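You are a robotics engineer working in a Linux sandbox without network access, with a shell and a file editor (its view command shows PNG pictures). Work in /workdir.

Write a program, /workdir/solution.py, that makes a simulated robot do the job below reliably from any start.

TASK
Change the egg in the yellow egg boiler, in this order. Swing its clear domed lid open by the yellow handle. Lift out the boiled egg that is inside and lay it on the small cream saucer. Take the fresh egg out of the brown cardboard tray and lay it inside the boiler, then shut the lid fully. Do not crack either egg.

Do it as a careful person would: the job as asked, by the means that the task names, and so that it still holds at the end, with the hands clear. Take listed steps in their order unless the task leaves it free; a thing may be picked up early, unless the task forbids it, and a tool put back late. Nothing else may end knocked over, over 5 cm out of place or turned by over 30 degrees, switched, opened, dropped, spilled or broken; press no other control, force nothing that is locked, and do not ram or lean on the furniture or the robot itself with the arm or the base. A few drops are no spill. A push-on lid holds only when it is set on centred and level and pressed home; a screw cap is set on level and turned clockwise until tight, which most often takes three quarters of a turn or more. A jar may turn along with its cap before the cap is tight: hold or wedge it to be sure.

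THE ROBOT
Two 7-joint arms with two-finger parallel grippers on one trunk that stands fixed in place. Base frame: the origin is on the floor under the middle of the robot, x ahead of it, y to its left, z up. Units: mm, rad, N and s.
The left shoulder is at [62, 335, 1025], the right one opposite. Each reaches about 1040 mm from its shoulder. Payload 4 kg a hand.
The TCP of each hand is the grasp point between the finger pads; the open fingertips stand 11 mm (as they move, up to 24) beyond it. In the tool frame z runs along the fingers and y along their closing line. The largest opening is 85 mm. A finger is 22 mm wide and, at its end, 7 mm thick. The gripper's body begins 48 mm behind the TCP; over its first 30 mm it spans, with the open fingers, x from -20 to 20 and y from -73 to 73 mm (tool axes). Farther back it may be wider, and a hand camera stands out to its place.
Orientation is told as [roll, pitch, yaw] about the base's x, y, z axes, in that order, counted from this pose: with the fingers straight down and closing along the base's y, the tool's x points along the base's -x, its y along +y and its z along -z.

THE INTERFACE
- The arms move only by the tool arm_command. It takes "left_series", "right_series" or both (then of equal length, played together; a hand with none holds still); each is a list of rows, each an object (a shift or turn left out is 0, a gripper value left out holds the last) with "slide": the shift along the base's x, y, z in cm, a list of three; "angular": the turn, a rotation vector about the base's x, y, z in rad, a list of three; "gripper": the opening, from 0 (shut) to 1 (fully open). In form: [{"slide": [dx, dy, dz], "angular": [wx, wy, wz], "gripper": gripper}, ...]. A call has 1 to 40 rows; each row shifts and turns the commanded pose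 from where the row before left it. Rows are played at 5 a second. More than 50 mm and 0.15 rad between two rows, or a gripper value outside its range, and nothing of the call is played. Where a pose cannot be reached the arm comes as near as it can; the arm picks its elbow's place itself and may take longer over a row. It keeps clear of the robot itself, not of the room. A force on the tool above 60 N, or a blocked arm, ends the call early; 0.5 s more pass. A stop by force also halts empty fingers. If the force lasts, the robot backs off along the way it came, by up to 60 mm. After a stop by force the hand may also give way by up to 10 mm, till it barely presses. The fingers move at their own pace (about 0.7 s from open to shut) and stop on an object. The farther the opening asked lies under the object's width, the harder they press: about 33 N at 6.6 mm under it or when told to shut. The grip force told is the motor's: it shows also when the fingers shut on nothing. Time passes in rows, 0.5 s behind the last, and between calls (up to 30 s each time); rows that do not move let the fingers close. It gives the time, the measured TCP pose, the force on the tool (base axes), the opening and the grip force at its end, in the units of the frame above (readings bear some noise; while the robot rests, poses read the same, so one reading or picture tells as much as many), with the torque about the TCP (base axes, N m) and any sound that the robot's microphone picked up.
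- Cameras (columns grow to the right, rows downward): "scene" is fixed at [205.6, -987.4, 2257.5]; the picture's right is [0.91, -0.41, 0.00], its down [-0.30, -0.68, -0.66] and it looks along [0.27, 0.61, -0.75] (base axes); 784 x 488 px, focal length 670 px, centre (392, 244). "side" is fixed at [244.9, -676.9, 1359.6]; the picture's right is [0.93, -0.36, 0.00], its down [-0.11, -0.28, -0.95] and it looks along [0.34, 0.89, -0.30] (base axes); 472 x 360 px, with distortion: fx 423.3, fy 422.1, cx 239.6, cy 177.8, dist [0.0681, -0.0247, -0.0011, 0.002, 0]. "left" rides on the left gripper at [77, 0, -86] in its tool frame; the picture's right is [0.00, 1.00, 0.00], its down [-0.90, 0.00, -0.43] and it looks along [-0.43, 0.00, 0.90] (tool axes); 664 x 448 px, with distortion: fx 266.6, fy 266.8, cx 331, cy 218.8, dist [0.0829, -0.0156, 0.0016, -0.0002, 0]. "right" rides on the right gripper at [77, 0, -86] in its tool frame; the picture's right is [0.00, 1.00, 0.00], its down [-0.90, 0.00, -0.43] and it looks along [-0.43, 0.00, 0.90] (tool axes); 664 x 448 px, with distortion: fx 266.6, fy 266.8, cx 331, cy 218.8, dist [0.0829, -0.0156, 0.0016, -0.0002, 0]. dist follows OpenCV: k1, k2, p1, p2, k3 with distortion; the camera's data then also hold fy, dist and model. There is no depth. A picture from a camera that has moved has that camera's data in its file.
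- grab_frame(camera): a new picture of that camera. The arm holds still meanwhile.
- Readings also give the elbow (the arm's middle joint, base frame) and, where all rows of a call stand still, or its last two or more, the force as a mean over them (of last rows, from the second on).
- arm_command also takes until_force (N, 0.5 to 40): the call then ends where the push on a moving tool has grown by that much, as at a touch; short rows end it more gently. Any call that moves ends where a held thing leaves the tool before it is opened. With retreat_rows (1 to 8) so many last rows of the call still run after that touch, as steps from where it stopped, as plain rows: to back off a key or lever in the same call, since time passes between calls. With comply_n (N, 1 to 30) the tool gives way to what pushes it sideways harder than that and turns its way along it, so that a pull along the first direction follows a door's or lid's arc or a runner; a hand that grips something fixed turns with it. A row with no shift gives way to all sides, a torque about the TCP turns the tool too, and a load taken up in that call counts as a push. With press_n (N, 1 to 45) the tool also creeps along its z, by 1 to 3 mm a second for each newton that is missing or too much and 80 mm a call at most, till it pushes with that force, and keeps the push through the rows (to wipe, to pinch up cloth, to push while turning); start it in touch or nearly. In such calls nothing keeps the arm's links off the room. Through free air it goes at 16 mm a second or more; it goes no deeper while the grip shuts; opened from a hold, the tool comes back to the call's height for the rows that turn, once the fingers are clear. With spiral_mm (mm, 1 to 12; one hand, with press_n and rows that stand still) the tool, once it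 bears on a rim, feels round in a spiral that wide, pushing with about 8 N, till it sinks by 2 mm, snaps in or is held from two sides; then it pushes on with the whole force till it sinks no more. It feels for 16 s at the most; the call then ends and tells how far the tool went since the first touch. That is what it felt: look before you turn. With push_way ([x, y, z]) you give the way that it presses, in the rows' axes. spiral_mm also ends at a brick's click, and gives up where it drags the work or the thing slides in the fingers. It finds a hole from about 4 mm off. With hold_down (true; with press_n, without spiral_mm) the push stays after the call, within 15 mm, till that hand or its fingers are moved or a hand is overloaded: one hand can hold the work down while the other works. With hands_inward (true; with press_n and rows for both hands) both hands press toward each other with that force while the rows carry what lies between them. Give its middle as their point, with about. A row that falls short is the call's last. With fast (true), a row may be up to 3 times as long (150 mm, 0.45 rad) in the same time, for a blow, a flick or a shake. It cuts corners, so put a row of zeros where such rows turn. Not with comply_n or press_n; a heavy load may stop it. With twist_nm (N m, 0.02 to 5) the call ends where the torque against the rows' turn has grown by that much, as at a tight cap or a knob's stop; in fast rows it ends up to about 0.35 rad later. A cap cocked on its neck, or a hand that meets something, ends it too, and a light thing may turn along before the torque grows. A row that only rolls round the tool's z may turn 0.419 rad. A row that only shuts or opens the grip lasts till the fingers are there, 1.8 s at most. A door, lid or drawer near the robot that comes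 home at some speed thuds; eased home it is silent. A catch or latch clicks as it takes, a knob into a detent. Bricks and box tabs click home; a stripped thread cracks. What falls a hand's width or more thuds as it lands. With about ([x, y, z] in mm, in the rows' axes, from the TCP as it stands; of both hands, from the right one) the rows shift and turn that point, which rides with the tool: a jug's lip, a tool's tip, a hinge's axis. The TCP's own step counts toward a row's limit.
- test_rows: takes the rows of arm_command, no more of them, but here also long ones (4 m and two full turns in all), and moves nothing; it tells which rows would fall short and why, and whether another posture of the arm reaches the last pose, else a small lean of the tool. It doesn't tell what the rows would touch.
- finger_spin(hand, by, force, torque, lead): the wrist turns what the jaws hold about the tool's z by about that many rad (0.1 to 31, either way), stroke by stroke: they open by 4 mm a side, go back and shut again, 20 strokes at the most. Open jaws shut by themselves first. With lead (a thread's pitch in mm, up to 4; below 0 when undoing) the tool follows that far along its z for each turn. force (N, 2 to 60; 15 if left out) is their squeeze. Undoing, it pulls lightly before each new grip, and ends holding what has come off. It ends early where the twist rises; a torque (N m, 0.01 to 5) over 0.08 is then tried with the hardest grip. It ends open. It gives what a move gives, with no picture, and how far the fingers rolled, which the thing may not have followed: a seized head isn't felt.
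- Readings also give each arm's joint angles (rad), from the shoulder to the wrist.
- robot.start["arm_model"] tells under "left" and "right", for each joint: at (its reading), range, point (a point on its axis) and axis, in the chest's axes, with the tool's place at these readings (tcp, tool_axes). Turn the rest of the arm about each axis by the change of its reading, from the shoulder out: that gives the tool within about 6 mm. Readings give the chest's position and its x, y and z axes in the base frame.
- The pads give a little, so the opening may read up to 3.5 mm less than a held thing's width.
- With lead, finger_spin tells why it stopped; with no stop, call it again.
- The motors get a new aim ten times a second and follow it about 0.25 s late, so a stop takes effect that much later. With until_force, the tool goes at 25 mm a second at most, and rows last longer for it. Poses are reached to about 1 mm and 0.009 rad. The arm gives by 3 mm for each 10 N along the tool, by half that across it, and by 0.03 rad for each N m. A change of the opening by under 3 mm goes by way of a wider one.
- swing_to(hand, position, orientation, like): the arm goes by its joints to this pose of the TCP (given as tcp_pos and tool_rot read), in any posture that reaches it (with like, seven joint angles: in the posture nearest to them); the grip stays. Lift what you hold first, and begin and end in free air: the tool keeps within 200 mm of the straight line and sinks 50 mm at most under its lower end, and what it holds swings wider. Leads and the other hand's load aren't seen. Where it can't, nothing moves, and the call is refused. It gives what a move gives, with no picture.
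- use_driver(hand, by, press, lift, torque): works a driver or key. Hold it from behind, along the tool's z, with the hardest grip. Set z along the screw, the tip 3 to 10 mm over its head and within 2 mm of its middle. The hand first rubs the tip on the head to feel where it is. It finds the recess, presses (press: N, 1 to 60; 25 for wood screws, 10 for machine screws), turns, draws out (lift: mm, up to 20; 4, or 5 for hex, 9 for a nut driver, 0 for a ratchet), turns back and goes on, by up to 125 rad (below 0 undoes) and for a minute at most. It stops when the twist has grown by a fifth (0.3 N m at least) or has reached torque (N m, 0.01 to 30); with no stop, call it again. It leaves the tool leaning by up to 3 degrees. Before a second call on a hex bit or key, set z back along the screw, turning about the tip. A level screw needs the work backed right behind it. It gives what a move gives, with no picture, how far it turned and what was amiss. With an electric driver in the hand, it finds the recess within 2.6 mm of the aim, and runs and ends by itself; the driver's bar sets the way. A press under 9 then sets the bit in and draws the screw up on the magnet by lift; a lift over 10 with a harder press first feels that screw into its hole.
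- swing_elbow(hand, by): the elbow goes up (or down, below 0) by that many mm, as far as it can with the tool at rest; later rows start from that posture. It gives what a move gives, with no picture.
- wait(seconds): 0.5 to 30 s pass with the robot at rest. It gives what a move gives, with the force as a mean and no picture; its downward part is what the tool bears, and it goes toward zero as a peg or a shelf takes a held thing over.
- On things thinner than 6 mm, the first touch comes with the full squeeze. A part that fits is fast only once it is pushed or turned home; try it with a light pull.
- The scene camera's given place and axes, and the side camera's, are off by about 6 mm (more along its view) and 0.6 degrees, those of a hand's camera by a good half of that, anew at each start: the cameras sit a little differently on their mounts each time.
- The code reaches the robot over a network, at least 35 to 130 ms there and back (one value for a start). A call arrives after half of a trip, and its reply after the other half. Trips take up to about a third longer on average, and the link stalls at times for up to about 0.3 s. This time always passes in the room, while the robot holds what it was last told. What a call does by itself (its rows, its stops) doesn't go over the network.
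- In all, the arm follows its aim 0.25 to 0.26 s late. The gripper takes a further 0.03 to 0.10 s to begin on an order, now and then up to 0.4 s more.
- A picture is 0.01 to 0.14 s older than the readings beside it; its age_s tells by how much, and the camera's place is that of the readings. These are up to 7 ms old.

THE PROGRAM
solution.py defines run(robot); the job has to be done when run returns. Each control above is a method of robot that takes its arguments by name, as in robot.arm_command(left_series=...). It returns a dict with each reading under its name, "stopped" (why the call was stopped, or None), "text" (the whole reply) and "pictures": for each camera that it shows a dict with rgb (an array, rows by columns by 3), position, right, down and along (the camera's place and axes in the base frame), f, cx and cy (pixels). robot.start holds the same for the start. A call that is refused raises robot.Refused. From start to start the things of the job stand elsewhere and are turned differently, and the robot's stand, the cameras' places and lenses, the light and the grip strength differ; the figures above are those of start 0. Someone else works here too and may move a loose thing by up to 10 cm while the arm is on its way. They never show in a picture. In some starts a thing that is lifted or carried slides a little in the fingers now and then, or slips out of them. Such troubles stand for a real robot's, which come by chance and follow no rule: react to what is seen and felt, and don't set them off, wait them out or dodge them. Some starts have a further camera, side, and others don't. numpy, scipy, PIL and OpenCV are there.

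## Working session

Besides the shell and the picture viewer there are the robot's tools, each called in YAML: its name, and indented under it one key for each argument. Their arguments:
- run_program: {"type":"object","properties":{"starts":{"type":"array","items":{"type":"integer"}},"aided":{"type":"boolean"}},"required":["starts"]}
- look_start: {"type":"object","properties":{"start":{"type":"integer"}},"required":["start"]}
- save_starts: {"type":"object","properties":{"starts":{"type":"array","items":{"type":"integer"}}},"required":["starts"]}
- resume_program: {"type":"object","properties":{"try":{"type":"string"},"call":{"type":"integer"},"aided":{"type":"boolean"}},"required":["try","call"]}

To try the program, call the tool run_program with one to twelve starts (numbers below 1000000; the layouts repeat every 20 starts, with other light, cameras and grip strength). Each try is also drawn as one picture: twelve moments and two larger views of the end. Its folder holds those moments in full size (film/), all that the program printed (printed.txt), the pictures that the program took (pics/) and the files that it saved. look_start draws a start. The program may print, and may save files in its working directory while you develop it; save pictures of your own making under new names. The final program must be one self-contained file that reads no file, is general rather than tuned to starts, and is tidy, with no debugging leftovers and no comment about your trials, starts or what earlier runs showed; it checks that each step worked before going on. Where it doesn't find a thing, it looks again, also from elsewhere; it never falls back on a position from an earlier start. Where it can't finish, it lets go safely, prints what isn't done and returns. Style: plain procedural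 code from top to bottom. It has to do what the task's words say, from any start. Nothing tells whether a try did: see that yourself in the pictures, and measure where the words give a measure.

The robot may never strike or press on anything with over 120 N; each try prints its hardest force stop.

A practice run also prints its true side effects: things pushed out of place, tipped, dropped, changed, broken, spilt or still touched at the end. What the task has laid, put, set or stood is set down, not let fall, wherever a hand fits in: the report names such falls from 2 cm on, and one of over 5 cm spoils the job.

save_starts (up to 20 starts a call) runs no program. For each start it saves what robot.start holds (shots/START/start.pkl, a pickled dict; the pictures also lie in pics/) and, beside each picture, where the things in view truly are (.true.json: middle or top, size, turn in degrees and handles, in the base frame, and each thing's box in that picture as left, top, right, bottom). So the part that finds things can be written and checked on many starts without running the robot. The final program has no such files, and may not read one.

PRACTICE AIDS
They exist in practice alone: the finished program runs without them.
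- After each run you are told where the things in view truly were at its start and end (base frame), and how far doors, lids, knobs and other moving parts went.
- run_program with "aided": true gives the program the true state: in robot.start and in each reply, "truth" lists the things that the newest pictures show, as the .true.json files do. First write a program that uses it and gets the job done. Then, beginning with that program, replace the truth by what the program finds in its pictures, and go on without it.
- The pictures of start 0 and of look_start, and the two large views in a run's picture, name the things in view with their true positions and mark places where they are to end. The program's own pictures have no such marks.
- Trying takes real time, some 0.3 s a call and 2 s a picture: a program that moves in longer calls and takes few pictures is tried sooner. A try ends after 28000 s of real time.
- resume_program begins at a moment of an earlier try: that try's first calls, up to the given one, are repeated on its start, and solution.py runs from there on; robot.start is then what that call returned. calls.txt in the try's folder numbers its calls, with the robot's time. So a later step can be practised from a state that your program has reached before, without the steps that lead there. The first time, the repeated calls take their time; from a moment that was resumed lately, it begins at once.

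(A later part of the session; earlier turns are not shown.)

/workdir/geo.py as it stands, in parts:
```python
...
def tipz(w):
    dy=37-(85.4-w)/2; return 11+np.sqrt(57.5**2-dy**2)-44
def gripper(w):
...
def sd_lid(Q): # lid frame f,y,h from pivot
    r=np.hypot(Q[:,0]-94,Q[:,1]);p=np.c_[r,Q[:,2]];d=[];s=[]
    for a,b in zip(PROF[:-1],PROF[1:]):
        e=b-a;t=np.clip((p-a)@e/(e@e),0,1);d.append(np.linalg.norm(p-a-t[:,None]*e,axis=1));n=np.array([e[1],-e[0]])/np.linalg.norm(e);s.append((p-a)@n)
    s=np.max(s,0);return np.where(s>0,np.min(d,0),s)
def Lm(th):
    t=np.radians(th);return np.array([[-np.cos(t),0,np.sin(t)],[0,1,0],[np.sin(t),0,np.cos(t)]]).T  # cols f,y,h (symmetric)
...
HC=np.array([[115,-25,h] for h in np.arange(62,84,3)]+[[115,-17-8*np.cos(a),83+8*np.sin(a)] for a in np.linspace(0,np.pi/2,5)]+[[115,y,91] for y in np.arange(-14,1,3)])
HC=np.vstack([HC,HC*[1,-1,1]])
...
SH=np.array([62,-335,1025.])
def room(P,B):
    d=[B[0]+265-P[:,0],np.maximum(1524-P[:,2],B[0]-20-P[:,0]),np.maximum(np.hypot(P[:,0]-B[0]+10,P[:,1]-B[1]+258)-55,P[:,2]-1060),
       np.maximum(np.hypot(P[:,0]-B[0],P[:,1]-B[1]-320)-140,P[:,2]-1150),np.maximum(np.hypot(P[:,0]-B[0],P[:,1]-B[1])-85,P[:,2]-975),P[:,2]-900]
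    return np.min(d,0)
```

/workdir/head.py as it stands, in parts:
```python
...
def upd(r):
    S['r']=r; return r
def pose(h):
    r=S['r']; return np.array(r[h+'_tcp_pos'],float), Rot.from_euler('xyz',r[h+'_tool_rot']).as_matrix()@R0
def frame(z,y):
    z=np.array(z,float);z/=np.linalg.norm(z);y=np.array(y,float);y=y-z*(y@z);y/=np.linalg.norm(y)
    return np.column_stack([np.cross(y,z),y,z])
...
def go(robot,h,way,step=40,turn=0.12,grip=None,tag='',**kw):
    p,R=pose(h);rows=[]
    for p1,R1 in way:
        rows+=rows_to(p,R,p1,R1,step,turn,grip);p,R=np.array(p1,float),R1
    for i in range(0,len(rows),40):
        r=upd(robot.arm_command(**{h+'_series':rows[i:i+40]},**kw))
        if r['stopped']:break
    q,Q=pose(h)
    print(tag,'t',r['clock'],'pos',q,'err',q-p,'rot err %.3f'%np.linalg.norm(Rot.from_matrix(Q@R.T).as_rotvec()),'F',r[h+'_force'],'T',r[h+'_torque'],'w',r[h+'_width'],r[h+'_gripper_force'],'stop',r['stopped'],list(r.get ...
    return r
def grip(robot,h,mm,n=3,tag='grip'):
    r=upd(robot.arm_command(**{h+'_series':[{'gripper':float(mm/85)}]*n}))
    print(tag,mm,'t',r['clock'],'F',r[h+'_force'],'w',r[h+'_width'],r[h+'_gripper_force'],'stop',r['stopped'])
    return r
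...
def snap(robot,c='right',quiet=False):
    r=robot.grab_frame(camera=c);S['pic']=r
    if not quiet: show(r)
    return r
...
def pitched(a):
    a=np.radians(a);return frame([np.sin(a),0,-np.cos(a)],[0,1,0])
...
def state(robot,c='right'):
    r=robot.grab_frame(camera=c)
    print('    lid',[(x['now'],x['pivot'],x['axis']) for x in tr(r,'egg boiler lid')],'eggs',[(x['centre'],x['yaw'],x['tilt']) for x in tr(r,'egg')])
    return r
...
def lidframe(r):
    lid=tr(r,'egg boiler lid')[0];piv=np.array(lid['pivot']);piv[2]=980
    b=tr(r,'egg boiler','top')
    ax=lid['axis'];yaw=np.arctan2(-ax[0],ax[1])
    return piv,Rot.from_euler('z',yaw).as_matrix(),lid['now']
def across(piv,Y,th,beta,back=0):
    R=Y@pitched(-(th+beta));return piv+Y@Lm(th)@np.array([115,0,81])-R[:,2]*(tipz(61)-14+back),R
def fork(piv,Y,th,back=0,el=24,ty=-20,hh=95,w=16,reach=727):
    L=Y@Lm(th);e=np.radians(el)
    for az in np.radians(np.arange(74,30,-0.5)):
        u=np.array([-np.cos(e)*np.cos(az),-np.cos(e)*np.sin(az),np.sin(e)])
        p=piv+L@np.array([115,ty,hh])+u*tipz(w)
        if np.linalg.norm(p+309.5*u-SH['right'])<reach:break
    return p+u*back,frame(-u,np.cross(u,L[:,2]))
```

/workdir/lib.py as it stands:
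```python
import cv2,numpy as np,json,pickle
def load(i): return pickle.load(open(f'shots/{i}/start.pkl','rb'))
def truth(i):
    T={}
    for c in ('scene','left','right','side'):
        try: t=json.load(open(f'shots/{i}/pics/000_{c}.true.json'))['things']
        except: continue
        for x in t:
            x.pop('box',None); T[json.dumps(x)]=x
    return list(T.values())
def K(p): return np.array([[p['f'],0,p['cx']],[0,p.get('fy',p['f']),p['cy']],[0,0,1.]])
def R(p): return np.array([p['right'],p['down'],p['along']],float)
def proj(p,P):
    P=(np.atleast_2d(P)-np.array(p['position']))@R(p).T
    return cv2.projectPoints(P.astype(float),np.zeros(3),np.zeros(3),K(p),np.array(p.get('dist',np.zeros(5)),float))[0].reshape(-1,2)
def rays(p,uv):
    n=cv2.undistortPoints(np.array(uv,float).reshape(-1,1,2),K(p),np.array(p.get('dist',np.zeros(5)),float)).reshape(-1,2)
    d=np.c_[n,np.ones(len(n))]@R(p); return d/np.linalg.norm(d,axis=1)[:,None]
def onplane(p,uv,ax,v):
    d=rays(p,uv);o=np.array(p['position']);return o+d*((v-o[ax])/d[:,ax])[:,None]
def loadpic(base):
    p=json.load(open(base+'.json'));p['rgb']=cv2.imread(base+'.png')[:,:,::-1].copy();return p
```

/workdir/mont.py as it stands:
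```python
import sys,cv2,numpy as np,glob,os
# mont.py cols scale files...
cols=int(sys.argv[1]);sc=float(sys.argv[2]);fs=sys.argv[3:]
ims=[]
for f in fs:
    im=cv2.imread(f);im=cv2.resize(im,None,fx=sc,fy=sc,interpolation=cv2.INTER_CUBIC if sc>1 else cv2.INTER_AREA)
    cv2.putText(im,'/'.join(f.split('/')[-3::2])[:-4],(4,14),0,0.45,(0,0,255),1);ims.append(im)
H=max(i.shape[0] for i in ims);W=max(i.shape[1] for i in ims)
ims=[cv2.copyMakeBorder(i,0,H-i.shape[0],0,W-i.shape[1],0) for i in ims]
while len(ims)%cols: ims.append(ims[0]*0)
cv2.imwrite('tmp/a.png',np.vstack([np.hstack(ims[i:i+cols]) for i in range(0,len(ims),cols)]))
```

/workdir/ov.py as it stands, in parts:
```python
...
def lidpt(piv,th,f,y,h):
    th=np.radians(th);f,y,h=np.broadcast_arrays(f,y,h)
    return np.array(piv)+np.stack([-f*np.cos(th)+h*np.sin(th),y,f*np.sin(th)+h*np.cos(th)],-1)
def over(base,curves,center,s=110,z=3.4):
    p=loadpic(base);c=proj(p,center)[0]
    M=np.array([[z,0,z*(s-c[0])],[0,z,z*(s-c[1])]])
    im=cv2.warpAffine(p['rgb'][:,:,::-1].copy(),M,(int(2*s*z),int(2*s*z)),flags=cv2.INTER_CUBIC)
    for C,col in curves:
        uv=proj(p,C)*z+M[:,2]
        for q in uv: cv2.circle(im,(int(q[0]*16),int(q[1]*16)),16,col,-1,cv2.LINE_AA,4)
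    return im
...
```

```bash
cd /workdir; cat > kin.py <<'E'
import numpy as np,pickle
from scipy.spatial.transform import Rotation as Rot
from scipy.optimize import least_squares
AM=pickle.load(open('shots/0/start.pkl','rb'))['arm_model']
def fk(h,q):
    m=AM[h];R=np.eye(3);t=np.array([0,0,1025.]);pts=[]
    for a,p,ax,qq in zip(m['at'],m['point'],m['axis'],q):
        p=np.array(p);pts.append(R@p+t);Q=Rot.from_rotvec(np.array(ax)/np.linalg.norm(ax)*(qq-a)).as_matrix()
        t=t+R@(p-Q@p);R=R@Q
    return R@np.array(m['tcp'])+t,R@np.array(m['tool_axes']).T,np.array(pts)
def ik(h,p,R,q0,q3=None):
    def f(q):
        a,A,P=fk(h,q);return np.r_[(a-p)/300,Rot.from_matrix(A@R.T).as_rotvec(),(q[2]-(q0[2] if q3 is None else q3))*0.05]
    s=least_squares(f,q0);return s.x,np.linalg.norm(s.fun[:6])
E
cat > t.py <<'E'
exec(open('head.py').read())
from kin import *
np.set_printoptions(precision=2)
print(fk('right',[-0.182, 1.436, -2.716, 0.712, 1.602, 1.534, 3.065])[0])
piv=np.array([804,-10,980.]);Y=np.eye(3);q=np.array(AM['right']['at'])
for n,(p,R) in [('a22',across(piv,Y,22,-85)),('a47',across(piv,Y,47,-85)),('f47',fork(piv,Y,47)),('f70',fork(piv,Y,70)),('f90',fork(piv,Y,90))]:
    for q3 in(0,-0.8,-1.6,0.8):
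        qq,e=ik('right',p,R,q,q3);print(n,qq,'%.3f'%e,fk('right',qq)[2][3].round())
        if q3==0:q=qq
E
python3 t.py
```

```text
[ 769.84 -111.78 1179.83]
a22 [ 0.69  0.56 -0.    1.48  1.4   0.61  1.42] 0.000 [ 235. -193. 1382.]
a22 [ 0.23  0.69 -0.8   1.46  1.75  1.    1.42] 0.000 [ 320. -275. 1351.]
a22 [ 0.05  1.13 -1.6   1.46  2.23  1.57  1.66] 0.000 [ 437. -323. 1212.]
a22 [1.16 0.65 0.8  1.5  0.67 0.28 1.87] 0.000 [ 169.  -97. 1358.]
a47 [ 0.54  0.83 -0.    0.55  0.35  1.19  2.57] 0.000 [ 330. -174. 1308.]
a47 [ 0.36  0.91 -0.8   0.53  1.07  1.33  2.4 ] 0.000 [ 372. -220. 1285.]
a47 [ 0.31  1.08 -1.6   0.52  1.83  1.55  2.36] 0.000 [ 415. -230. 1229.]
a47 [ 0.74  0.87  0.8   0.57 -0.39  1.2   2.8 ] 0.000 [ 305. -115. 1291.]
f47 [ 0.01  0.93  0.    0.68 -1.15  1.29  3.85] 0.000 [ 397. -333. 1277.]
f47 [-0.2   1.03 -0.8   0.66 -0.41  1.1   3.65] 0.000 [ 409. -408. 1247.]
f47 [-0.27  1.23 -1.6   0.66  0.48  1.1   3.33] 0.000 [ 437. -446. 1171.]
f47 [ 0.24  0.99  0.8   0.7  -1.79  1.56  3.87] 0.000 [ 405. -253. 1254.]
f70 [ 0.02  1.12  0.    0.29 -1.08  1.31  3.31] 0.000 [ 439. -329. 1207.]
f70 [-0.07  1.18 -0.8   0.27 -0.29  1.23  3.21] 0.000 [ 446. -362. 1190.]
f70 [-0.08  1.27 -1.6   0.27  0.54  1.23  3.08] 0.000 [ 457. -376. 1157.]
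f70 [ 0.12  1.14  0.8   0.31 -1.84  1.44  3.32] 0.000 [ 442. -290. 1197.]
f90 [ 0.04  1.17  0.    0.27 -1.04  1.16  3.  ] 0.000 [ 447. -320. 1190.]
f90 [-0.04  1.22 -0.8   0.26 -0.23  1.09  2.9 ] 0.000 [ 453. -351. 1174.]
f90 [-0.05  1.3  -1.6   0.25  0.62  1.1   2.77] 0.000 [ 463. -363. 1142.]
f90 [ 0.14  1.18  0.8   0.3  -1.81  1.28  3.01] 0.000 [ 448. -283. 1180.]
```

View /workdir/runs/006_start5/film.png

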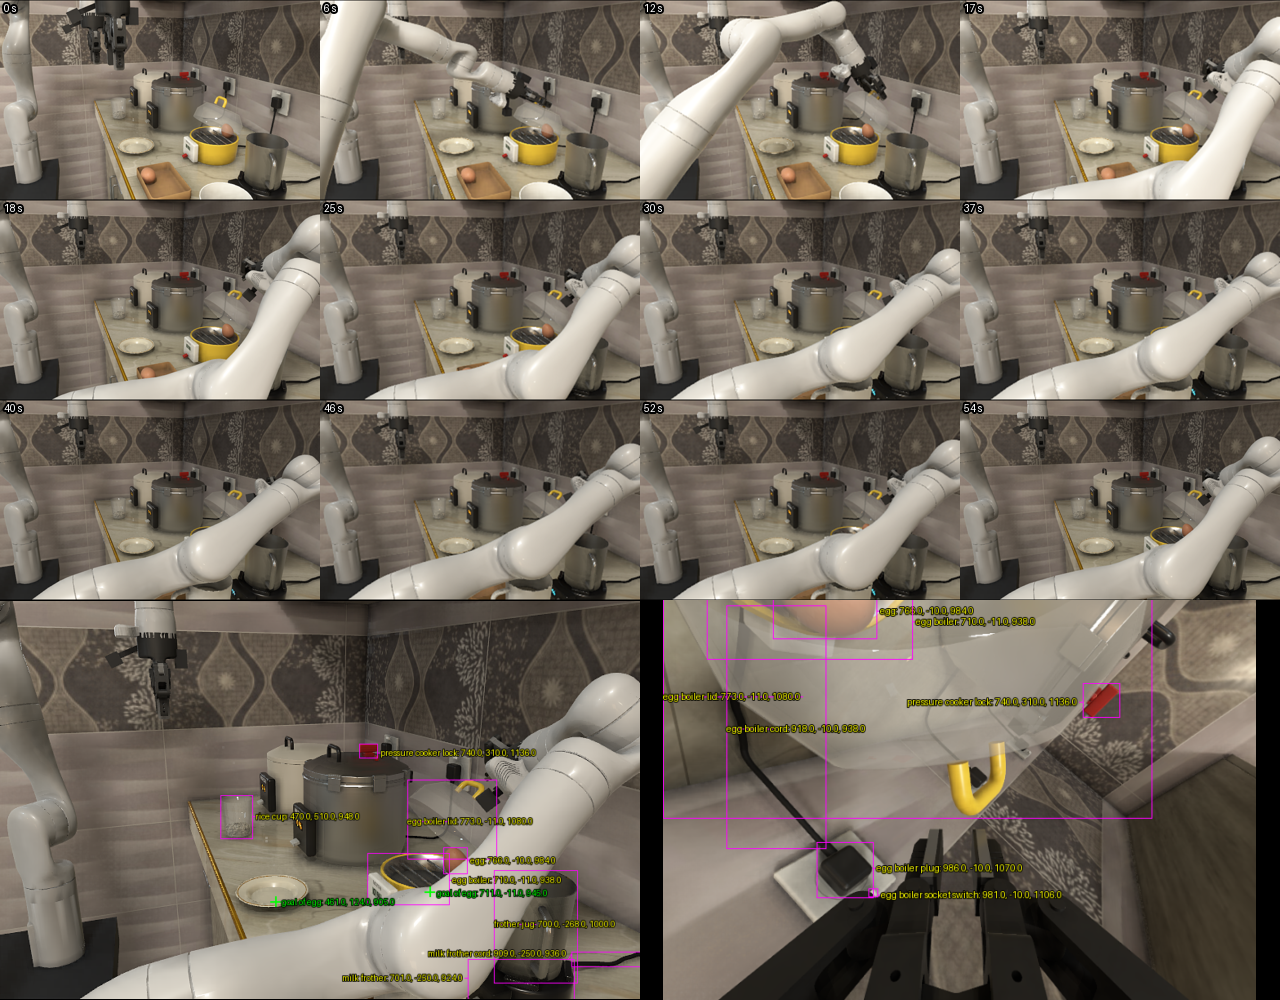

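```bash
cd /workdir; python3 - <<'E'
s=open('head.py').read()
s=s.replace("R=Y@pitched(-(th+beta));return","R=Y@pitched(-(th+beta))@FL;return").replace("frame(-u,np.cross(u,L[:,2]))","frame(-u,-np.cross(u,L[:,2]))").replace("S={}","S={};FL=np.diag([-1.,-1,1])")
s=s.replace("""'stop',r['stopped'],list(r.get('pictures',{})))""","""'stop',r['stopped'],'q',' '.join('%.2f'%x for x in r[h+'_joint angles']),'elb',np.round(r[h+'_elbow']))
    if not kw and (r['stopped'] or np.linalg.norm(q-p)>8): raise RuntimeError('short')""").replace("'T',r[h+'_torque'],","")
open('head.py','w').write(s)
E
cat head.py > solution.py; cat >> solution.py <<'E'
def run(robot):
    r=upd(robot.start)
    piv,Y,th0=lidframe(r)
    h='right'
    go(robot,'left',[([300,300,1235],Rot.from_euler('z',0.4).as_matrix()@pitched(0))])
    p,R=pose(h)
    go(robot,h,[([420,-100,1200],R@Rot.from_euler('z',1.5).as_matrix()),(piv+[-240,0,180],pitched(40)@FL)],turn=0.14);state(robot)
    go(robot,h,[across(piv,Y,th0,-85,70)]);state(robot)
    go(robot,h,[across(piv,Y,th0,-85)],step=15);state(robot)
    grip(robot,h,52)
    go(robot,h,[across(piv,Y,a,-85) for a in np.linspace(th0,47,12)[1:]],step=8)
    grip(robot,h,75)
    go(robot,h,[across(piv,Y,47,-85,60)],step=15)
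    piv,Y,th=lidframe(state(robot))
    p,R=fork(piv,Y,th,60)
    r=go(robot,h,[(p+[-20,0,50],R),(p,R)],grip=34/85);state(robot)
    go(robot,h,[fork(piv,Y,th)],step=12);state(robot);snap(robot,'scene',True)
    grip(robot,h,16)
    for a in (60,75,85,92):
        r=go(robot,h,[fork(piv,Y,t) for t in np.linspace(th,a,6)[1:]],step=8);th=a;print(robot.wait(seconds=1)['right_force']);state(robot)
    snap(robot,'scene',True);snap(robot,'side',True)
    for a in (80,65,55,45):
        r=go(robot,h,[fork(piv,Y,t) for t in np.linspace(th,a,6)[1:]],step=8);th=a;print(robot.wait(seconds=1)['right_force']);state(robot)
E
python3 - <<'E'
exec(open('head.py').read())
from kin import *
np.set_printoptions(precision=2)
q=np.array(AM['right']['at']);p,R,_=fk('right',q);print(ik('right',p,R@Rot.from_euler('z',1.5).as_matrix(),q))
q=np.array(AM['left']['at']);print(ik('left',np.array([300,300,1235]),Rot.from_euler('z',0.4).as_matrix()@pitched(0),q))
E
```

```text
(array([ 0.54,  0.16, -0.09,  1.07,  0.01,  1.91,  1.02]), np.float64(2.3077200686750718e-15))
(array([ 0.06, -0.13, -0.04,  1.37, -0.01,  1.9 ,  2.63]), np.float64(1.6023882532410907e-09))
```

run_program:
  starts: [5]
  aided: true

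```text
start 5: the program ran to its end; ended at 51 s after 44 calls; force stops 0; side effects: egg boiler lid is still touched; picture: runs/007_start5/film.png
truly, at the start (base frame, mm): egg boiler lid middle [733.0, -10.0, 1058.0], turned to 22.7 degrees (shut 0.0, open 100.0); egg middle [765.0, -8.0, 984.0], turned 85.0 degrees; saucer top [461.0, 124.0, 905.0], turned -30.0 degrees; egg middle [439.0, -92.0, 924.0], turned -20.0 degrees; egg boiler top [710.0, -10.0, 945.0], turned -90.0 degrees; saucer middle [461.0, 124.0, 911.0], turned -30.0 degrees; egg tray middle [470.0, -130.0, 915.0], turned 90.0 degrees; pressure cooker switch middle [563.0, 310.0, 935.0], turned to -0.0 degrees (shut 0.0, open 40.0); milk jug middle [479.0, -380.0, 968.0], turned -180.0 degrees; pressure cooker lid middle [709.0, 310.0, 1105.0], turned to -0.0 degrees (shut 0.0, open 98.0); egg boiler switch middle [599.0, -10.0, 915.0], turned to -0.0 degrees (shut 0.0, open 40.0); pressure cooker lock middle [740.0, 310.0, 1136.0], turned to 0.0 degrees (shut 0.0, open 90.0)
truly, at the end (base frame, mm): egg boiler lid middle [761.0, -10.0, 1076.0], turned to 40.2 degrees (shut 0.0, open 100.0); egg middle [765.0, -9.0, 984.0], turned 84.0 degrees; saucer top [461.0, 124.0, 905.0], turned -30.0 degrees; egg middle [439.0, -92.0, 924.0], turned -20.0 degrees; egg boiler top [710.0, -10.0, 945.0], turned -90.0 degrees; egg boiler socket switch middle [981.0, -10.0, 1106.0], turned to 40.0 degrees (shut 0.0, open 40.0); egg boiler plug middle [986.0, -10.0, 1070.0], turned -90.0 degrees; egg boiler middle [709.0, -10.0, 938.0], turned -90.0 degrees; egg boiler cord middle [917.0, -10.0, 938.0]; frother jug middle [700.0, -268.0, 1000.0], turned -120.0 degrees; egg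 boiler switch middle [599.0, -9.0, 915.0], turned to -0.0 degrees (shut 0.0, open 40.0); milk frother middle [701.0, -250.0, 924.0], turned -90.0 degrees; milk frother cord middle [909.0, -250.0, 936.0]; milk frother switch middle [619.0, -272.0, 915.0], turned to -0.0 degrees (shut 0.0, open 40.0); pressure cooker lock middle [740.0, 310.0, 1136.0], turned to 0.0 degrees (shut 0.0, open 90.0); pressure cooker lid middle [709.0, 310.0, 1105.0], turned to -0.0 degrees (shut 0.0, open 98.0)
truly, parts that move: egg boiler lid turns from 0 (shut) to 100 (open) degrees: 22.7 at the start, 22.6 to 46.3 on the way, 40.2 at the end; pressure cooker switch turns from 0 (shut) to 40 (open) degrees: -0 at the start, -0 to -0 on the way, -0 at the end; pressure cooker lid turns from 0 (shut) to 98 (open) degrees: -0 at the start, -0 to -0 on the way, -0 at the end; egg boiler switch turns from 0 (shut) to 40 (open) degrees: -0 at the start, -0 to -0 on the way, -0 at the end; pressure cooker lock turns from 0 (shut) to 90 (open) degrees: 0 at the start, 0 to 0 on the way, 0 at the end; milk frother switch turns from 0 (shut) to 40 (open) degrees: -0 at the start, -0 to -0 on the way, -0 at the end; egg boiler socket switch turns from 0 (shut) to 40 (open) degrees: 40 at the start, 40 to 40 on the way, 40 at the end; milk frother socket switch turns from 0 (shut) to 40 (open) degrees: 40 at the start, 40 to 40 on the way, 40 at the end
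 16.1 0.0 stop None q -0.08 1.12 -0.58 0.34 -0.55 1.28 0.27 elb [ 432. -365. 1209.]
[-0.4, 0.3, -0.6]
    lid [(46.3, [804.0, -10.0, 980.0], [0.0, 1.0, 0.0])] eggs [([765.0, -9.0, 984.0], 84.0, 21), ([439.0, -92.0, 924.0], -20.0, 96)]
 t 29.2 pos [ 857.5  -49.4 1125.2] err [-0.1  1.3 -0.4] rot err 0.003 F [0.0, 0.2, 0.2] w 16.1 0.1 stop None q -0.03 1.17 -0.54 0.27 -0.54 1.21 0.03 elb [ 445. -351. 1192.]
[1.6, -0.4, -0.6]
    lid [(46.3, [804.0, -10.0, 980.0], [0.0, 1.0, 0.0])] eggs [([765.0, -9.0, 984.0], 84.0, 21), ([439.0, -92.0, 924.0], -20.0, 96)]
 t 32.4 pos [ 878.2  -50.3 1113.5] err [-0.6 -0.2  0.7] rot err 0.005 F [0.0, 0.7, -0.2] w 16.1 0.0 stop None q -0.02 1.18 -0.51 0.27 -0.54 1.14 -0.12 elb [ 448. -343. 1188.]
[0.6, -0.5, 0.0]
    lid [(46.3, [804.0, -10.0, 980.0], [0.0, 1.0, 0.0])] eggs [([765.0, -9.0, 984.0], 84.0, 21), ([439.0, -92.0, 924.0], -20.0, 96)]
 t 35.6 pos [ 892.7  -49.4 1101.9] err [0.4 0.2 0.3] rot err 0.003 F [-0.2, 0.9, -0.7] w 16.1 0.0 stop None q -0.02 1.18 -0.50 0.30 -0.55 1.07 -0.22 elb [ 449. -343. 1187.]
[0.5, 0.2, 0.1]
    lid [(46.3, [804.0, -10.0, 980.0], [0.0, 1.0, 0.0])] eggs [([765.0, -9.0, 984.0], 84.0, 21), ([439.0, -92.0, 924.0], -20.0, 96)]
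 t 39.0 pos [ 868.8  -50.8 1118.8] err [ 0.3 -0.4 -0.9] rot err 0.003 F [0.7, 0.0, 0.1] w 16.1 0.1 stop None q -0.03 1.17 -0.53 0.28 -0.54 1.17 -0.04 elb [ 446. -351. 1195.]
[0.7, 0.1, 0.7]
    lid [(46.3, [804.0, -10.0, 980.0], [0.0, 1.0, 0.0])] eggs [([765.0, -9.0, 984.0], 84.0, 21), ([439.0, -92.0, 924.0], -20.0, 96)]
 t 42.6 pos [ 834.7  -51.2 1135.7] err [0.1 0.  1.4] rot err 0.006 F [-0.4, 0.3, 0.0] w 16.1 0.0 stop None q -0.04 1.16 -0.56 0.26 -0.54 1.30 0.16 elb [ 444. -354. 1198.]
[0.4, -0.2, -0.1]
    lid [(46.3, [804.0, -10.0, 980.0], [0.0, 1.0, 0.0])] eggs [([765.0, -9.0, 984.0], 84.0, 21), ([439.0, -92.0, 924.0], -20.0, 96)]
 t 45.8 pos [ 810.1  -51.  1138.1] err [ 0.4  0.5 -0.5] rot err 0.005 F [0.6, 0.1, -0.3] w 16.1 0.0 stop None q -0.11 1.07 -0.61 0.47 -0.55 1.22 0.39 elb [ 426. -379. 1232.]
[-0.2, -0.6, 0.0]
    lid [(46.3, [804.0, -10.0, 980.0], [0.0, 1.0, 0.0])] eggs [([765.0, -9.0, 984.0], 84.0, 21), ([439.0, -92.0, 924.0], -20.0, 96)]
 t 49.0 pos [ 782.7  -50.8 1138.3] err [-1.   0.7 -0.1] rot err 0.009 F [-0.6, 0.3, 2.7] w 16.5 1.1 stop None q -0.18 0.98 -0.67 0.71 -0.57 1.11 0.60 elb [ 399. -401. 1259.]
[-1.2, 1.5, 2.2]
    lid [(40.2, [804.0, -10.0, 980.0], [0.0, 1.0, 0.0])] eggs [([765.0, -9.0, 984.0], 84.0, 21), ([439.0, -92.0, 924.0], -20.0, 96)]
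```

```bash
cd /workdir; d=$(ls -d runs/* | tail -1); head -24 $d/printed.txt | cut -c1-220; ls $d/pics/*.png | xargs -n1 basename | tr '\n' ' '
```

```text
 t 2.1 pos [ 301.6  300.5 1233.3] err [ 1.6  0.5 -1.7] rot err 0.005 F [0.3, -0.3, 0.9] w 84.9 0.0 stop None q 0.27 -0.13 0.12 1.38 0.02 1.90 2.59 elb [   8.  348. 1442.]
 t 7.7 pos [ 564.   -10.8 1159.7] err [ 0.  -0.8 -0.3] rot err 0.003 F [0.7, 0.1, -0.6] w 85.1 0.0 stop None q 1.13 0.32 0.46 1.37 0.37 0.97 -0.85 elb [ 121. -211. 1424.]
    lid [(22.7, [804.0, -10.0, 980.0], [0.0, 1.0, 0.0])] eggs [([765.0, -8.0, 984.0], 85.0, 21), ([439.0, -92.0, 924.0], -20.0, 96)]
 t 9.2 pos [ 662.5   -9.7 1134. ] err [-0.4  0.3  0.1] rot err 0.008 F [-0.2, 0.0, 0.2] w 85.1 0.0 stop None q 1.27 0.49 0.77 1.59 0.81 0.41 -1.35 elb [ 128. -138. 1394.]
    lid [(22.7, [804.0, -10.0, 980.0], [0.0, 1.0, 0.0])] eggs [([765.0, -8.0, 984.0], 85.0, 21), ([439.0, -92.0, 924.0], -20.0, 96)]
 t 10.8 pos [ 725.5   -9.7 1101.8] err [0.7 0.3 0.4] rot err 0.007 F [0.7, 0.5, 1.0] w 85.1 0.1 stop None q 1.11 0.63 0.72 1.49 0.76 0.31 -1.32 elb [ 177. -111. 1360.]
    lid [(22.7, [804.0, -10.0, 980.0], [0.0, 1.0, 0.0])] eggs [([765.0, -8.0, 984.0], 85.0, 21), ([439.0, -92.0, 924.0], -20.0, 96)]
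grip 52 t 12.5 F [0.1, -0.1, 0.6] w 59.3 16.3 stop None
 t 15.2 pos [ 780.5   -9.9 1122.8] err [-1.3  0.1 -0.4] rot err 0.006 F [-0.7, 0.6, -2.8] w 59.3 16.4 stop None q 0.57 0.83 0.10 0.55 0.26 1.19 -0.55 elb [ 324. -164. 1308.]
grip 75 t 16.6 F [0.5, 0.1, 0.4] w 75.1 0.1 stop None
 t 18.0 pos [ 745.2   -9.8 1170.6] err [0.3 0.2 0.1] rot err 0.005 F [-0.3, 0.3, -0.5] w 75.1 0.1 stop None q 0.60 0.74 0.11 0.57 0.26 1.26 -0.55 elb [ 294. -173. 1334.]
    lid [(46.1, [804.0, -10.0, 980.0], [0.0, 1.0, 0.0])] eggs [([765.0, -9.0, 984.0], 84.0, 21), ([439.0, -92.0, 924.0], -20.0, 96)]
 t 20.8 pos [ 772.3 -103.1 1162.6] err [ 0.9  1.1 -0.5] rot err 0.009 F [0.9, 0.0, 0.6] w 34.0 0.0 stop None q -0.28 0.95 -0.68 0.72 -0.58 1.19 0.59 elb [ 385. -432. 1273.]
    lid [(46.1, [804.0, -10.0, 980.0], [0.0, 1.0, 0.0])] eggs [([765.0, -9.0, 984.0], 84.0, 21), ([439.0, -92.0, 924.0], -20.0, 96)]
 t 22.5 pos [ 785.7  -52.3 1138.5] err [-0.9 -0.8 -0.2] rot err 0.006 F [0.4, -0.2, -0.1] w 34.0 0.0 stop None q -0.17 0.99 -0.66 0.68 -0.56 1.13 0.57 elb [ 406. -399. 1259.]
    lid [(46.1, [804.0, -10.0, 980.0], [0.0, 1.0, 0.0])] eggs [([765.0, -9.0, 984.0], 84.0, 21), ([439.0, -92.0, 924.0], -20.0, 96)]
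grip 16 t 24.0 F [0.3, 0.0, 0.1] w 16.1 0.1 stop None
 t 25.8 pos [ 822.4  -53.8 1136.9] err [-0.2 -2.3 -0.1] rot err 0.007 F [0.3, -0.1, -0.2] w 16.1 0.0 stop None q -0.08 1.12 -0.58 0.34 -0.55 1.28 0.27 elb [ 432. -365. 1209.]
[-0.4, 0.3, -0.6]
    lid [(46.3, [804.0, -10.0, 980.0], [0.0, 1.0, 0.0])] eggs [([765.0, -9.0, 984.0], 84.0, 21), ([439.0, -92.0, 924.0], -20.0, 96)]
 t 29.2 pos [ 857.5  -49.4 1125.2] err [-0.1  1.3 -0.4] rot err 0.003 F [0.0, 0.2, 0.2] w 16.1 0.1 stop None q -0.03 1.17 -0.54 0.27 -0.54 1.21 0.03 elb [ 445. -351. 1192.]
[1.6, -0.4, -0.6]
    lid [(46.3, [804.0, -10.0, 980.0], [0.0, 1.0, 0.0])] eggs [([765.0, -9.0, 984.0], 84.0, 21), ([439.0, -92.0, 924.0], -20.0, 96)]
 t 32.4 pos [ 878.2  -50.3 1113.5] err [-0.6 -0.2  0.7] rot err 0.005 F [0.0, 0.7, -0.2] w 16.1 0.0 stop None q -0.02 1.18 -0.51 0.27 -0.54 1.14 -0.12 elb [ 448. -343. 1188.]
000_left.png 000_right.png 000_scene.png 000_side.png 004_right.png 006_right.png 008_right.png 014_right.png 017_right.png 019_right.png 020_scene.png 024_right.png 028_right.png 031_right.png 035_right.png 036_scene.png 037_side.png 040_right.png 044_right.png 047_right.png 051_right.png 
```

```bash
cd /workdir; d=runs/007_start5/pics; python3 mont.py 2 1 $d/004_right.png $d/006_right.png $d/008_right.png $d/019_right.png $d/020_scene.png $d/051_right.png
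```

```text
(no output)
```

View /workdir/tmp/a.png

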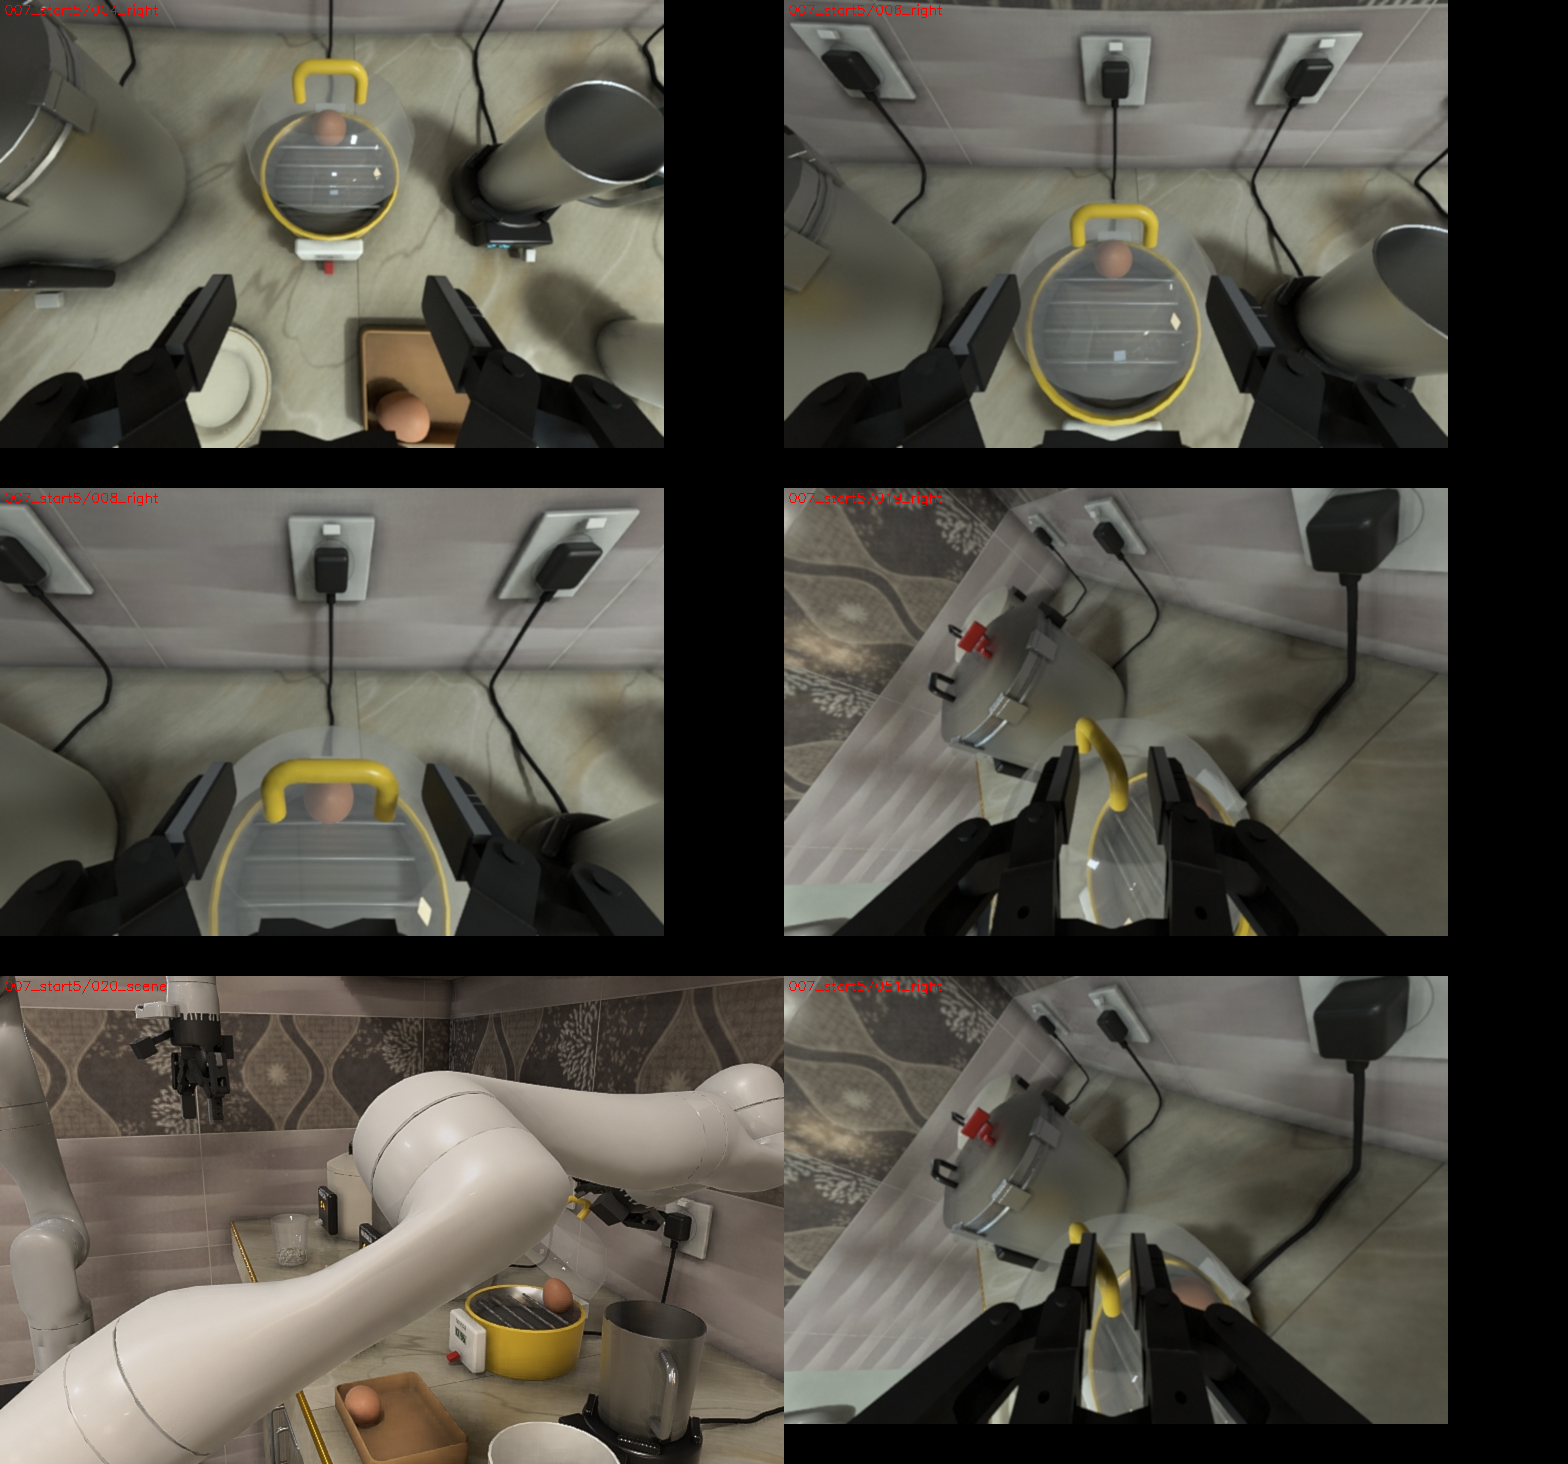

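```bash
cd /workdir; cat > t.py <<'E'
from ov import *
import geo
def toolpose(p):
    Rc=R(p).T # cols right,down,along
    s,c=0.4315,0.9021
    M=np.array([[0,-c,-s],[1,0,0],[0,-s,c]]) # cols in tool
    Rt=Rc@M.T;return np.array(p['position'])-Rt@[77,0,-86],Rt
def padedges(w):
    t=np.linspace(0,1,10)[:,None];tz=geo.tipz(w);E=[]
    for s in(1,-1):
        c=np.array([[11,s*w/2,tz-37.5],[11,s*w/2,tz],[-11,s*w/2,tz],[-11,s*w/2,tz-37.5]])
        for a,b in zip(c[:-1],c[1:]):E.append(a+(b-a)*t)
    return np.vstack(E)
d='runs/007_start5/pics/';ims=[]
for n,w,th in(('008_right',85.1,22.7),('019_right',34,46.1),('051_right',16.5,40.2),('006_right',85.1,22.7)):
    p=loadpic(d+n);tp,Rt=toolpose(p);cur=[(padedges(w)@Rt.T+tp,(0,0,255)),(lidpt([804,-10,980],th,*geo.HC.T),(255,0,0))]
    ims.append(over(d+n,cur,tp+Rt[:,2]*10,s=130 if w>80 else 65,z=2.8 if w>80 else 5.6))
    print(n,(lidpt([804,-10,980],th,115,-23,88)-tp)@Rt)
cv2.imwrite('tmp/a.png',np.vstack([np.hstack(ims[:2]),np.hstack(ims[2:])]))
E
python3 t.py
```

```text
008_right [ 6.45307199 22.75014906  3.92034136]
019_right [-6.11162718  1.59335643 23.74486574]
051_right [-16.43342318  -3.59050728  20.94132222]
006_right [ 7.82782305 23.11418383 73.94641307]
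```

View /workdir/tmp/a.png

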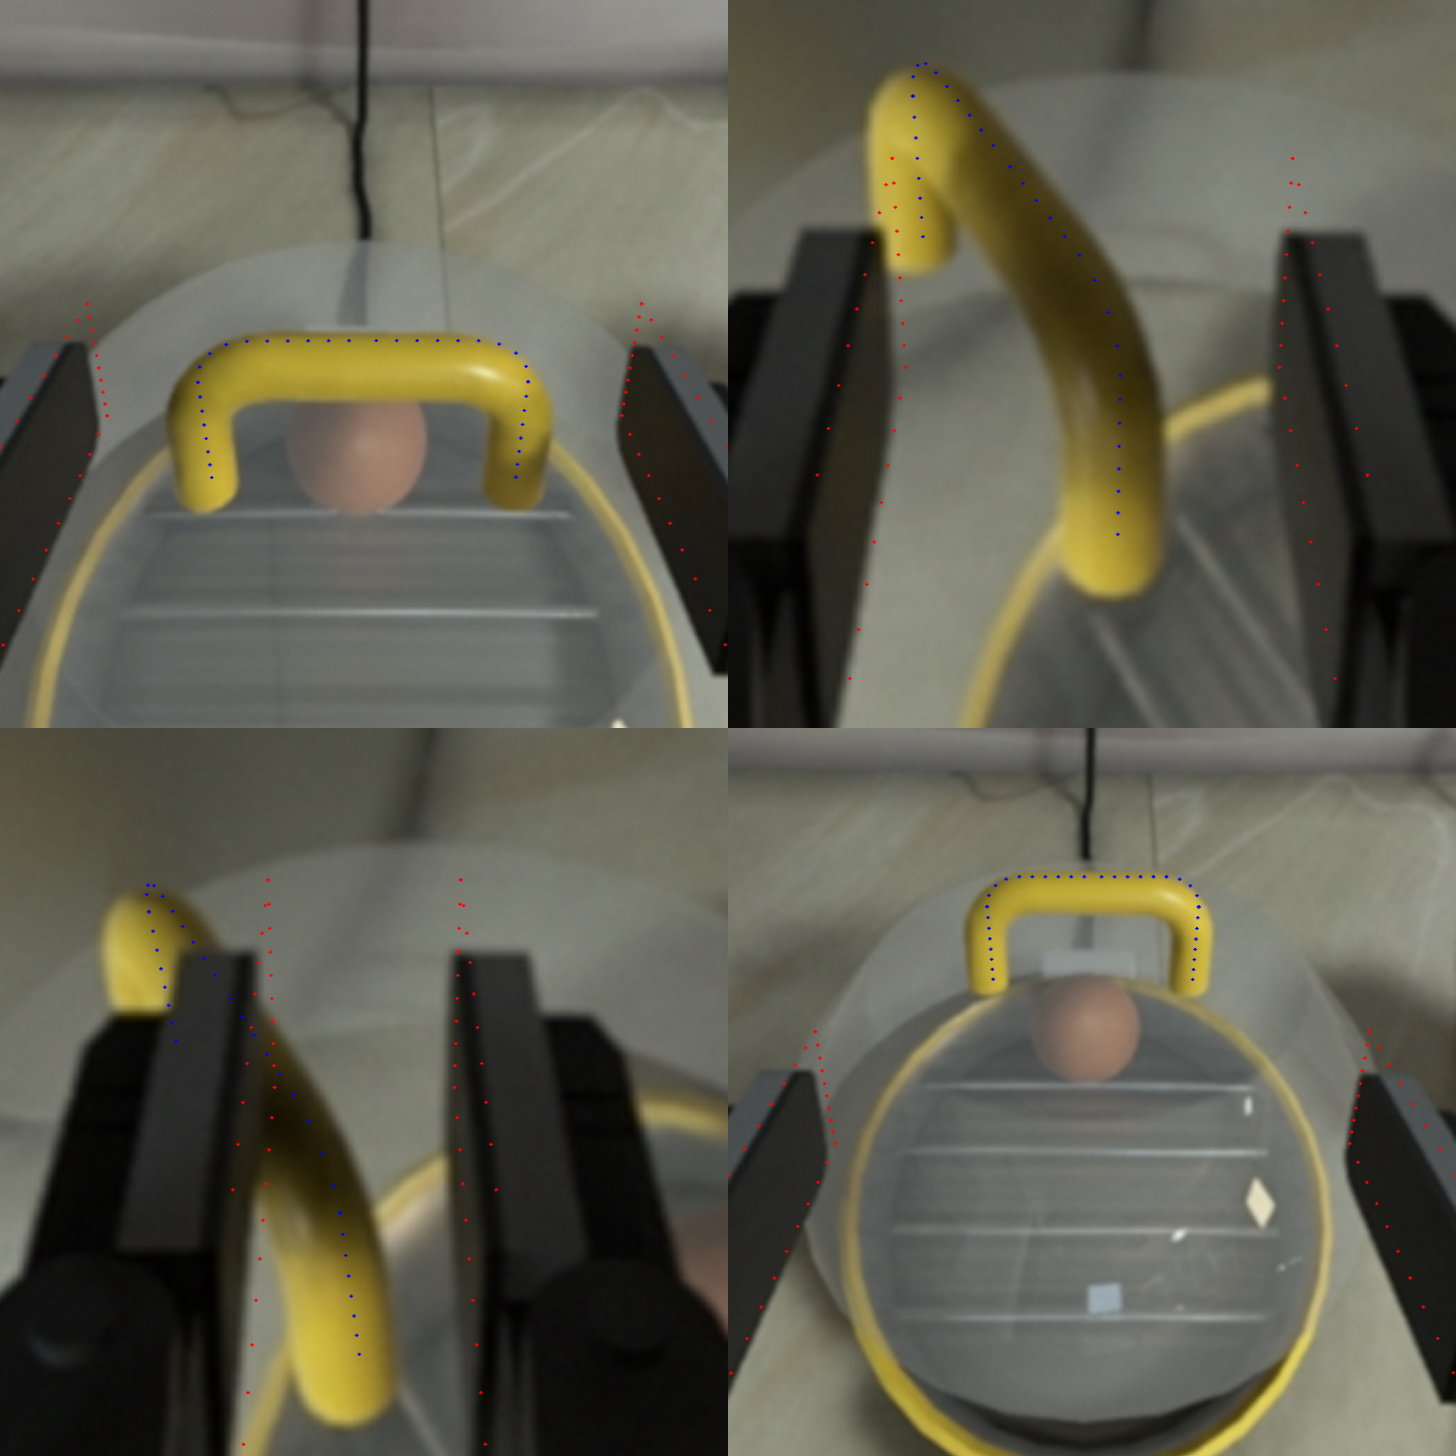

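```bash
cd /workdir; cat > opt4.py <<'E'
from geo import *
np.set_printoptions(precision=2,suppress=True,linewidth=200)
def fork(B,th,az,el,dep,cx,w,roll=0):
    az,el=np.radians([az,el]);u=np.array([-np.cos(el)*np.cos(az),-np.cos(el)*np.sin(az),np.sin(el)]);L=Lm(th);piv=np.array([B[0]+94,B[1],980])
    R=frame(-u,-np.cross(u,L[:,2]))@Rot.from_euler('z',np.radians(roll)).as_matrix()
    return piv+L@np.array([115,-23,87])-R@[-cx,0,tipz(w)-dep],R,u,L,piv
if __name__=='__main__':
  GG=gripper(17)
  for B in([710,-10],[660,-10]):
   for th in(80,86,92):
    for el in(15,24,32):
      o=[]
      for roll in(-30,-15,0,15):
        for az in np.arange(80,30,-.5):
            p,R,u,L,piv=fork(B,th,az,el,9,5,17,roll)
            if np.linalg.norm(p+309.5*u-SH)<730:break
        G=[X@R.T+p for X in GG]
        o.append('roll%d az%d [%s] room %.0f |'%(roll,az,' '.join('%.0f'%sd_lid((X-piv)@L).min() for X in G),room(np.vstack(G),B).min()))
      print(B,th,el,*o)
E
python3 opt4.py
```

```text
[710, -10] 80 15 roll-30 az71 [7 -2 21] room 55 | roll-15 az71 [10 2 27] room 44 | roll0 az71 [14 4 26] room 40 | roll15 az71 [10 -0 22] room 40 |
[710, -10] 80 24 roll-30 az67 [6 -3 20] room 61 | roll-15 az67 [10 1 26] room 51 | roll0 az67 [13 4 27] room 46 | roll15 az67 [9 -1 23] room 47 |
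[710, -10] 80 32 roll-30 az61 [6 -5 17] room 67 | roll-15 az61 [9 -1 23] room 59 | roll0 az61 [12 3 25] room 55 | roll15 az61 [9 -1 23] room 54 |
[710, -10] 86 15 roll-30 az68 [5 -5 16] room 43 | roll-15 az68 [8 -1 20] room 35 | roll0 az68 [12 1 20] room 33 | roll15 az68 [8 -3 16] room 33 |
[710, -10] 86 24 roll-30 az64 [4 -6 14] room 49 | roll-15 az64 [7 -2 19] room 41 | roll0 az64 [11 1 19] room 40 | roll15 az64 [7 -3 16] room 40 |
[710, -10] 86 32 roll-30 az58 [3 -7 11] room 55 | roll-15 az58 [6 -4 16] room 49 | roll0 az58 [10 0 16] room 48 | roll15 az59 [7 -4 15] room 47 |
[710, -10] 92 15 roll-30 az66 [4 -7 12] room 32 | roll-15 az66 [7 -2 14] room 26 | roll0 az66 [10 -1 14] room 26 | roll15 az66 [7 -6 11] room 27 |
[710, -10] 92 24 roll-30 az62 [3 -8 9] room 37 | roll-15 az62 [6 -4 12] room 32 | roll0 az62 [9 -2 12] room 33 | roll15 az62 [6 -6 10] room 33 |
[710, -10] 92 32 roll-30 az56 [2 -10 5] room 43 | roll-15 az56 [4 -6 8] room 39 | roll0 az56 [8 -3 8] room 39 | roll15 az56 [4 -7 8] room 40 |
[660, -10] 80 15 roll-30 az80 [11 3 32] room 32 | roll-15 az80 [14 7 37] room 23 | roll0 az80 [18 9 37] room 18 | roll15 az80 [14 4 33] room 18 |
[660, -10] 80 24 roll-30 az77 [10 3 31] room 39 | roll-15 az77 [14 6 38] room 28 | roll0 az77 [17 9 38] room 23 | roll15 az77 [13 4 34] room 23 |
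[660, -10] 80 32 roll-30 az73 [10 2 29] room 44 | roll-15 az73 [13 5 36] room 33 | roll0 az73 [17 8 37] room 30 | roll15 az73 [13 4 34] room 30 |
[660, -10] 86 15 roll-30 az78 [9 1 27] room 20 | roll-15 az78 [12 5 32] room 12 | roll0 az78 [16 7 32] room 10 | roll15 az78 [12 2 28] room 10 |
[660, -10] 86 24 roll-30 az75 [8 -0 25] room 25 | roll-15 az75 [12 4 32] room 17 | roll0 az75 [15 6 32] room 15 | roll15 az75 [11 1 28] room 15 |
[660, -10] 86 32 roll-30 az70 [7 -2 22] room 32 | roll-15 az70 [10 2 29] room 24 | roll0 az70 [14 5 30] room 22 | roll15 az70 [10 0 27] room 22 |
[660, -10] 92 15 roll-30 az76 [7 -1 23] room 9 | roll-15 az76 [11 3 28] room 3 | roll0 az76 [14 4 27] room 3 | roll15 az76 [11 0 24] room 2 |
[660, -10] 92 24 roll-30 az73 [6 -3 20] room 14 | roll-15 az73 [10 1 26] room 8 | roll0 az73 [13 4 26] room 8 | roll15 az73 [9 -1 22] room 8 |
[660, -10] 92 32 roll-30 az68 [5 -5 16] room 20 | roll-15 az68 [8 -1 22] room 14 | roll0 az68 [12 3 23] room 14 | roll15 az68 [8 -2 20] room 15 |
```

```bash
cd /workdir; cat >> head.py <<'E'
def fork(piv,Y,th,back=0,el=22,dep=10,cx=4,w=17,reach=729):
    L=Y@Lm(th);e=np.radians(el)
    for az in np.radians(np.arange(73,30,-0.25)):
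        u=np.array([-np.cos(e)*np.cos(az),-np.cos(e)*np.sin(az),np.sin(e)])
        R=frame(-u,-np.cross(u,L[:,2]))
        p=piv+L@np.array([115,-23,87])-R@[-cx,0,tipz(w)-dep]
        if np.linalg.norm(p+309.5*u-SH['right'])<reach:break
    return p+u*back,R
E
sed -i 's/grip(robot,h,16)/grip(robot,h,17)/; s/(60,75,85,92)/(55,65,75,82,88,94)/' solution.py; (cat head.py; sed -n '/^def run/,$p' solution.py) > s2.py; mv s2.py solution.py; sed -i "s/'elb',np.round(r\[h+'_elbow'\]))/)/" head.py solution.py
```

```text
(no output)
```

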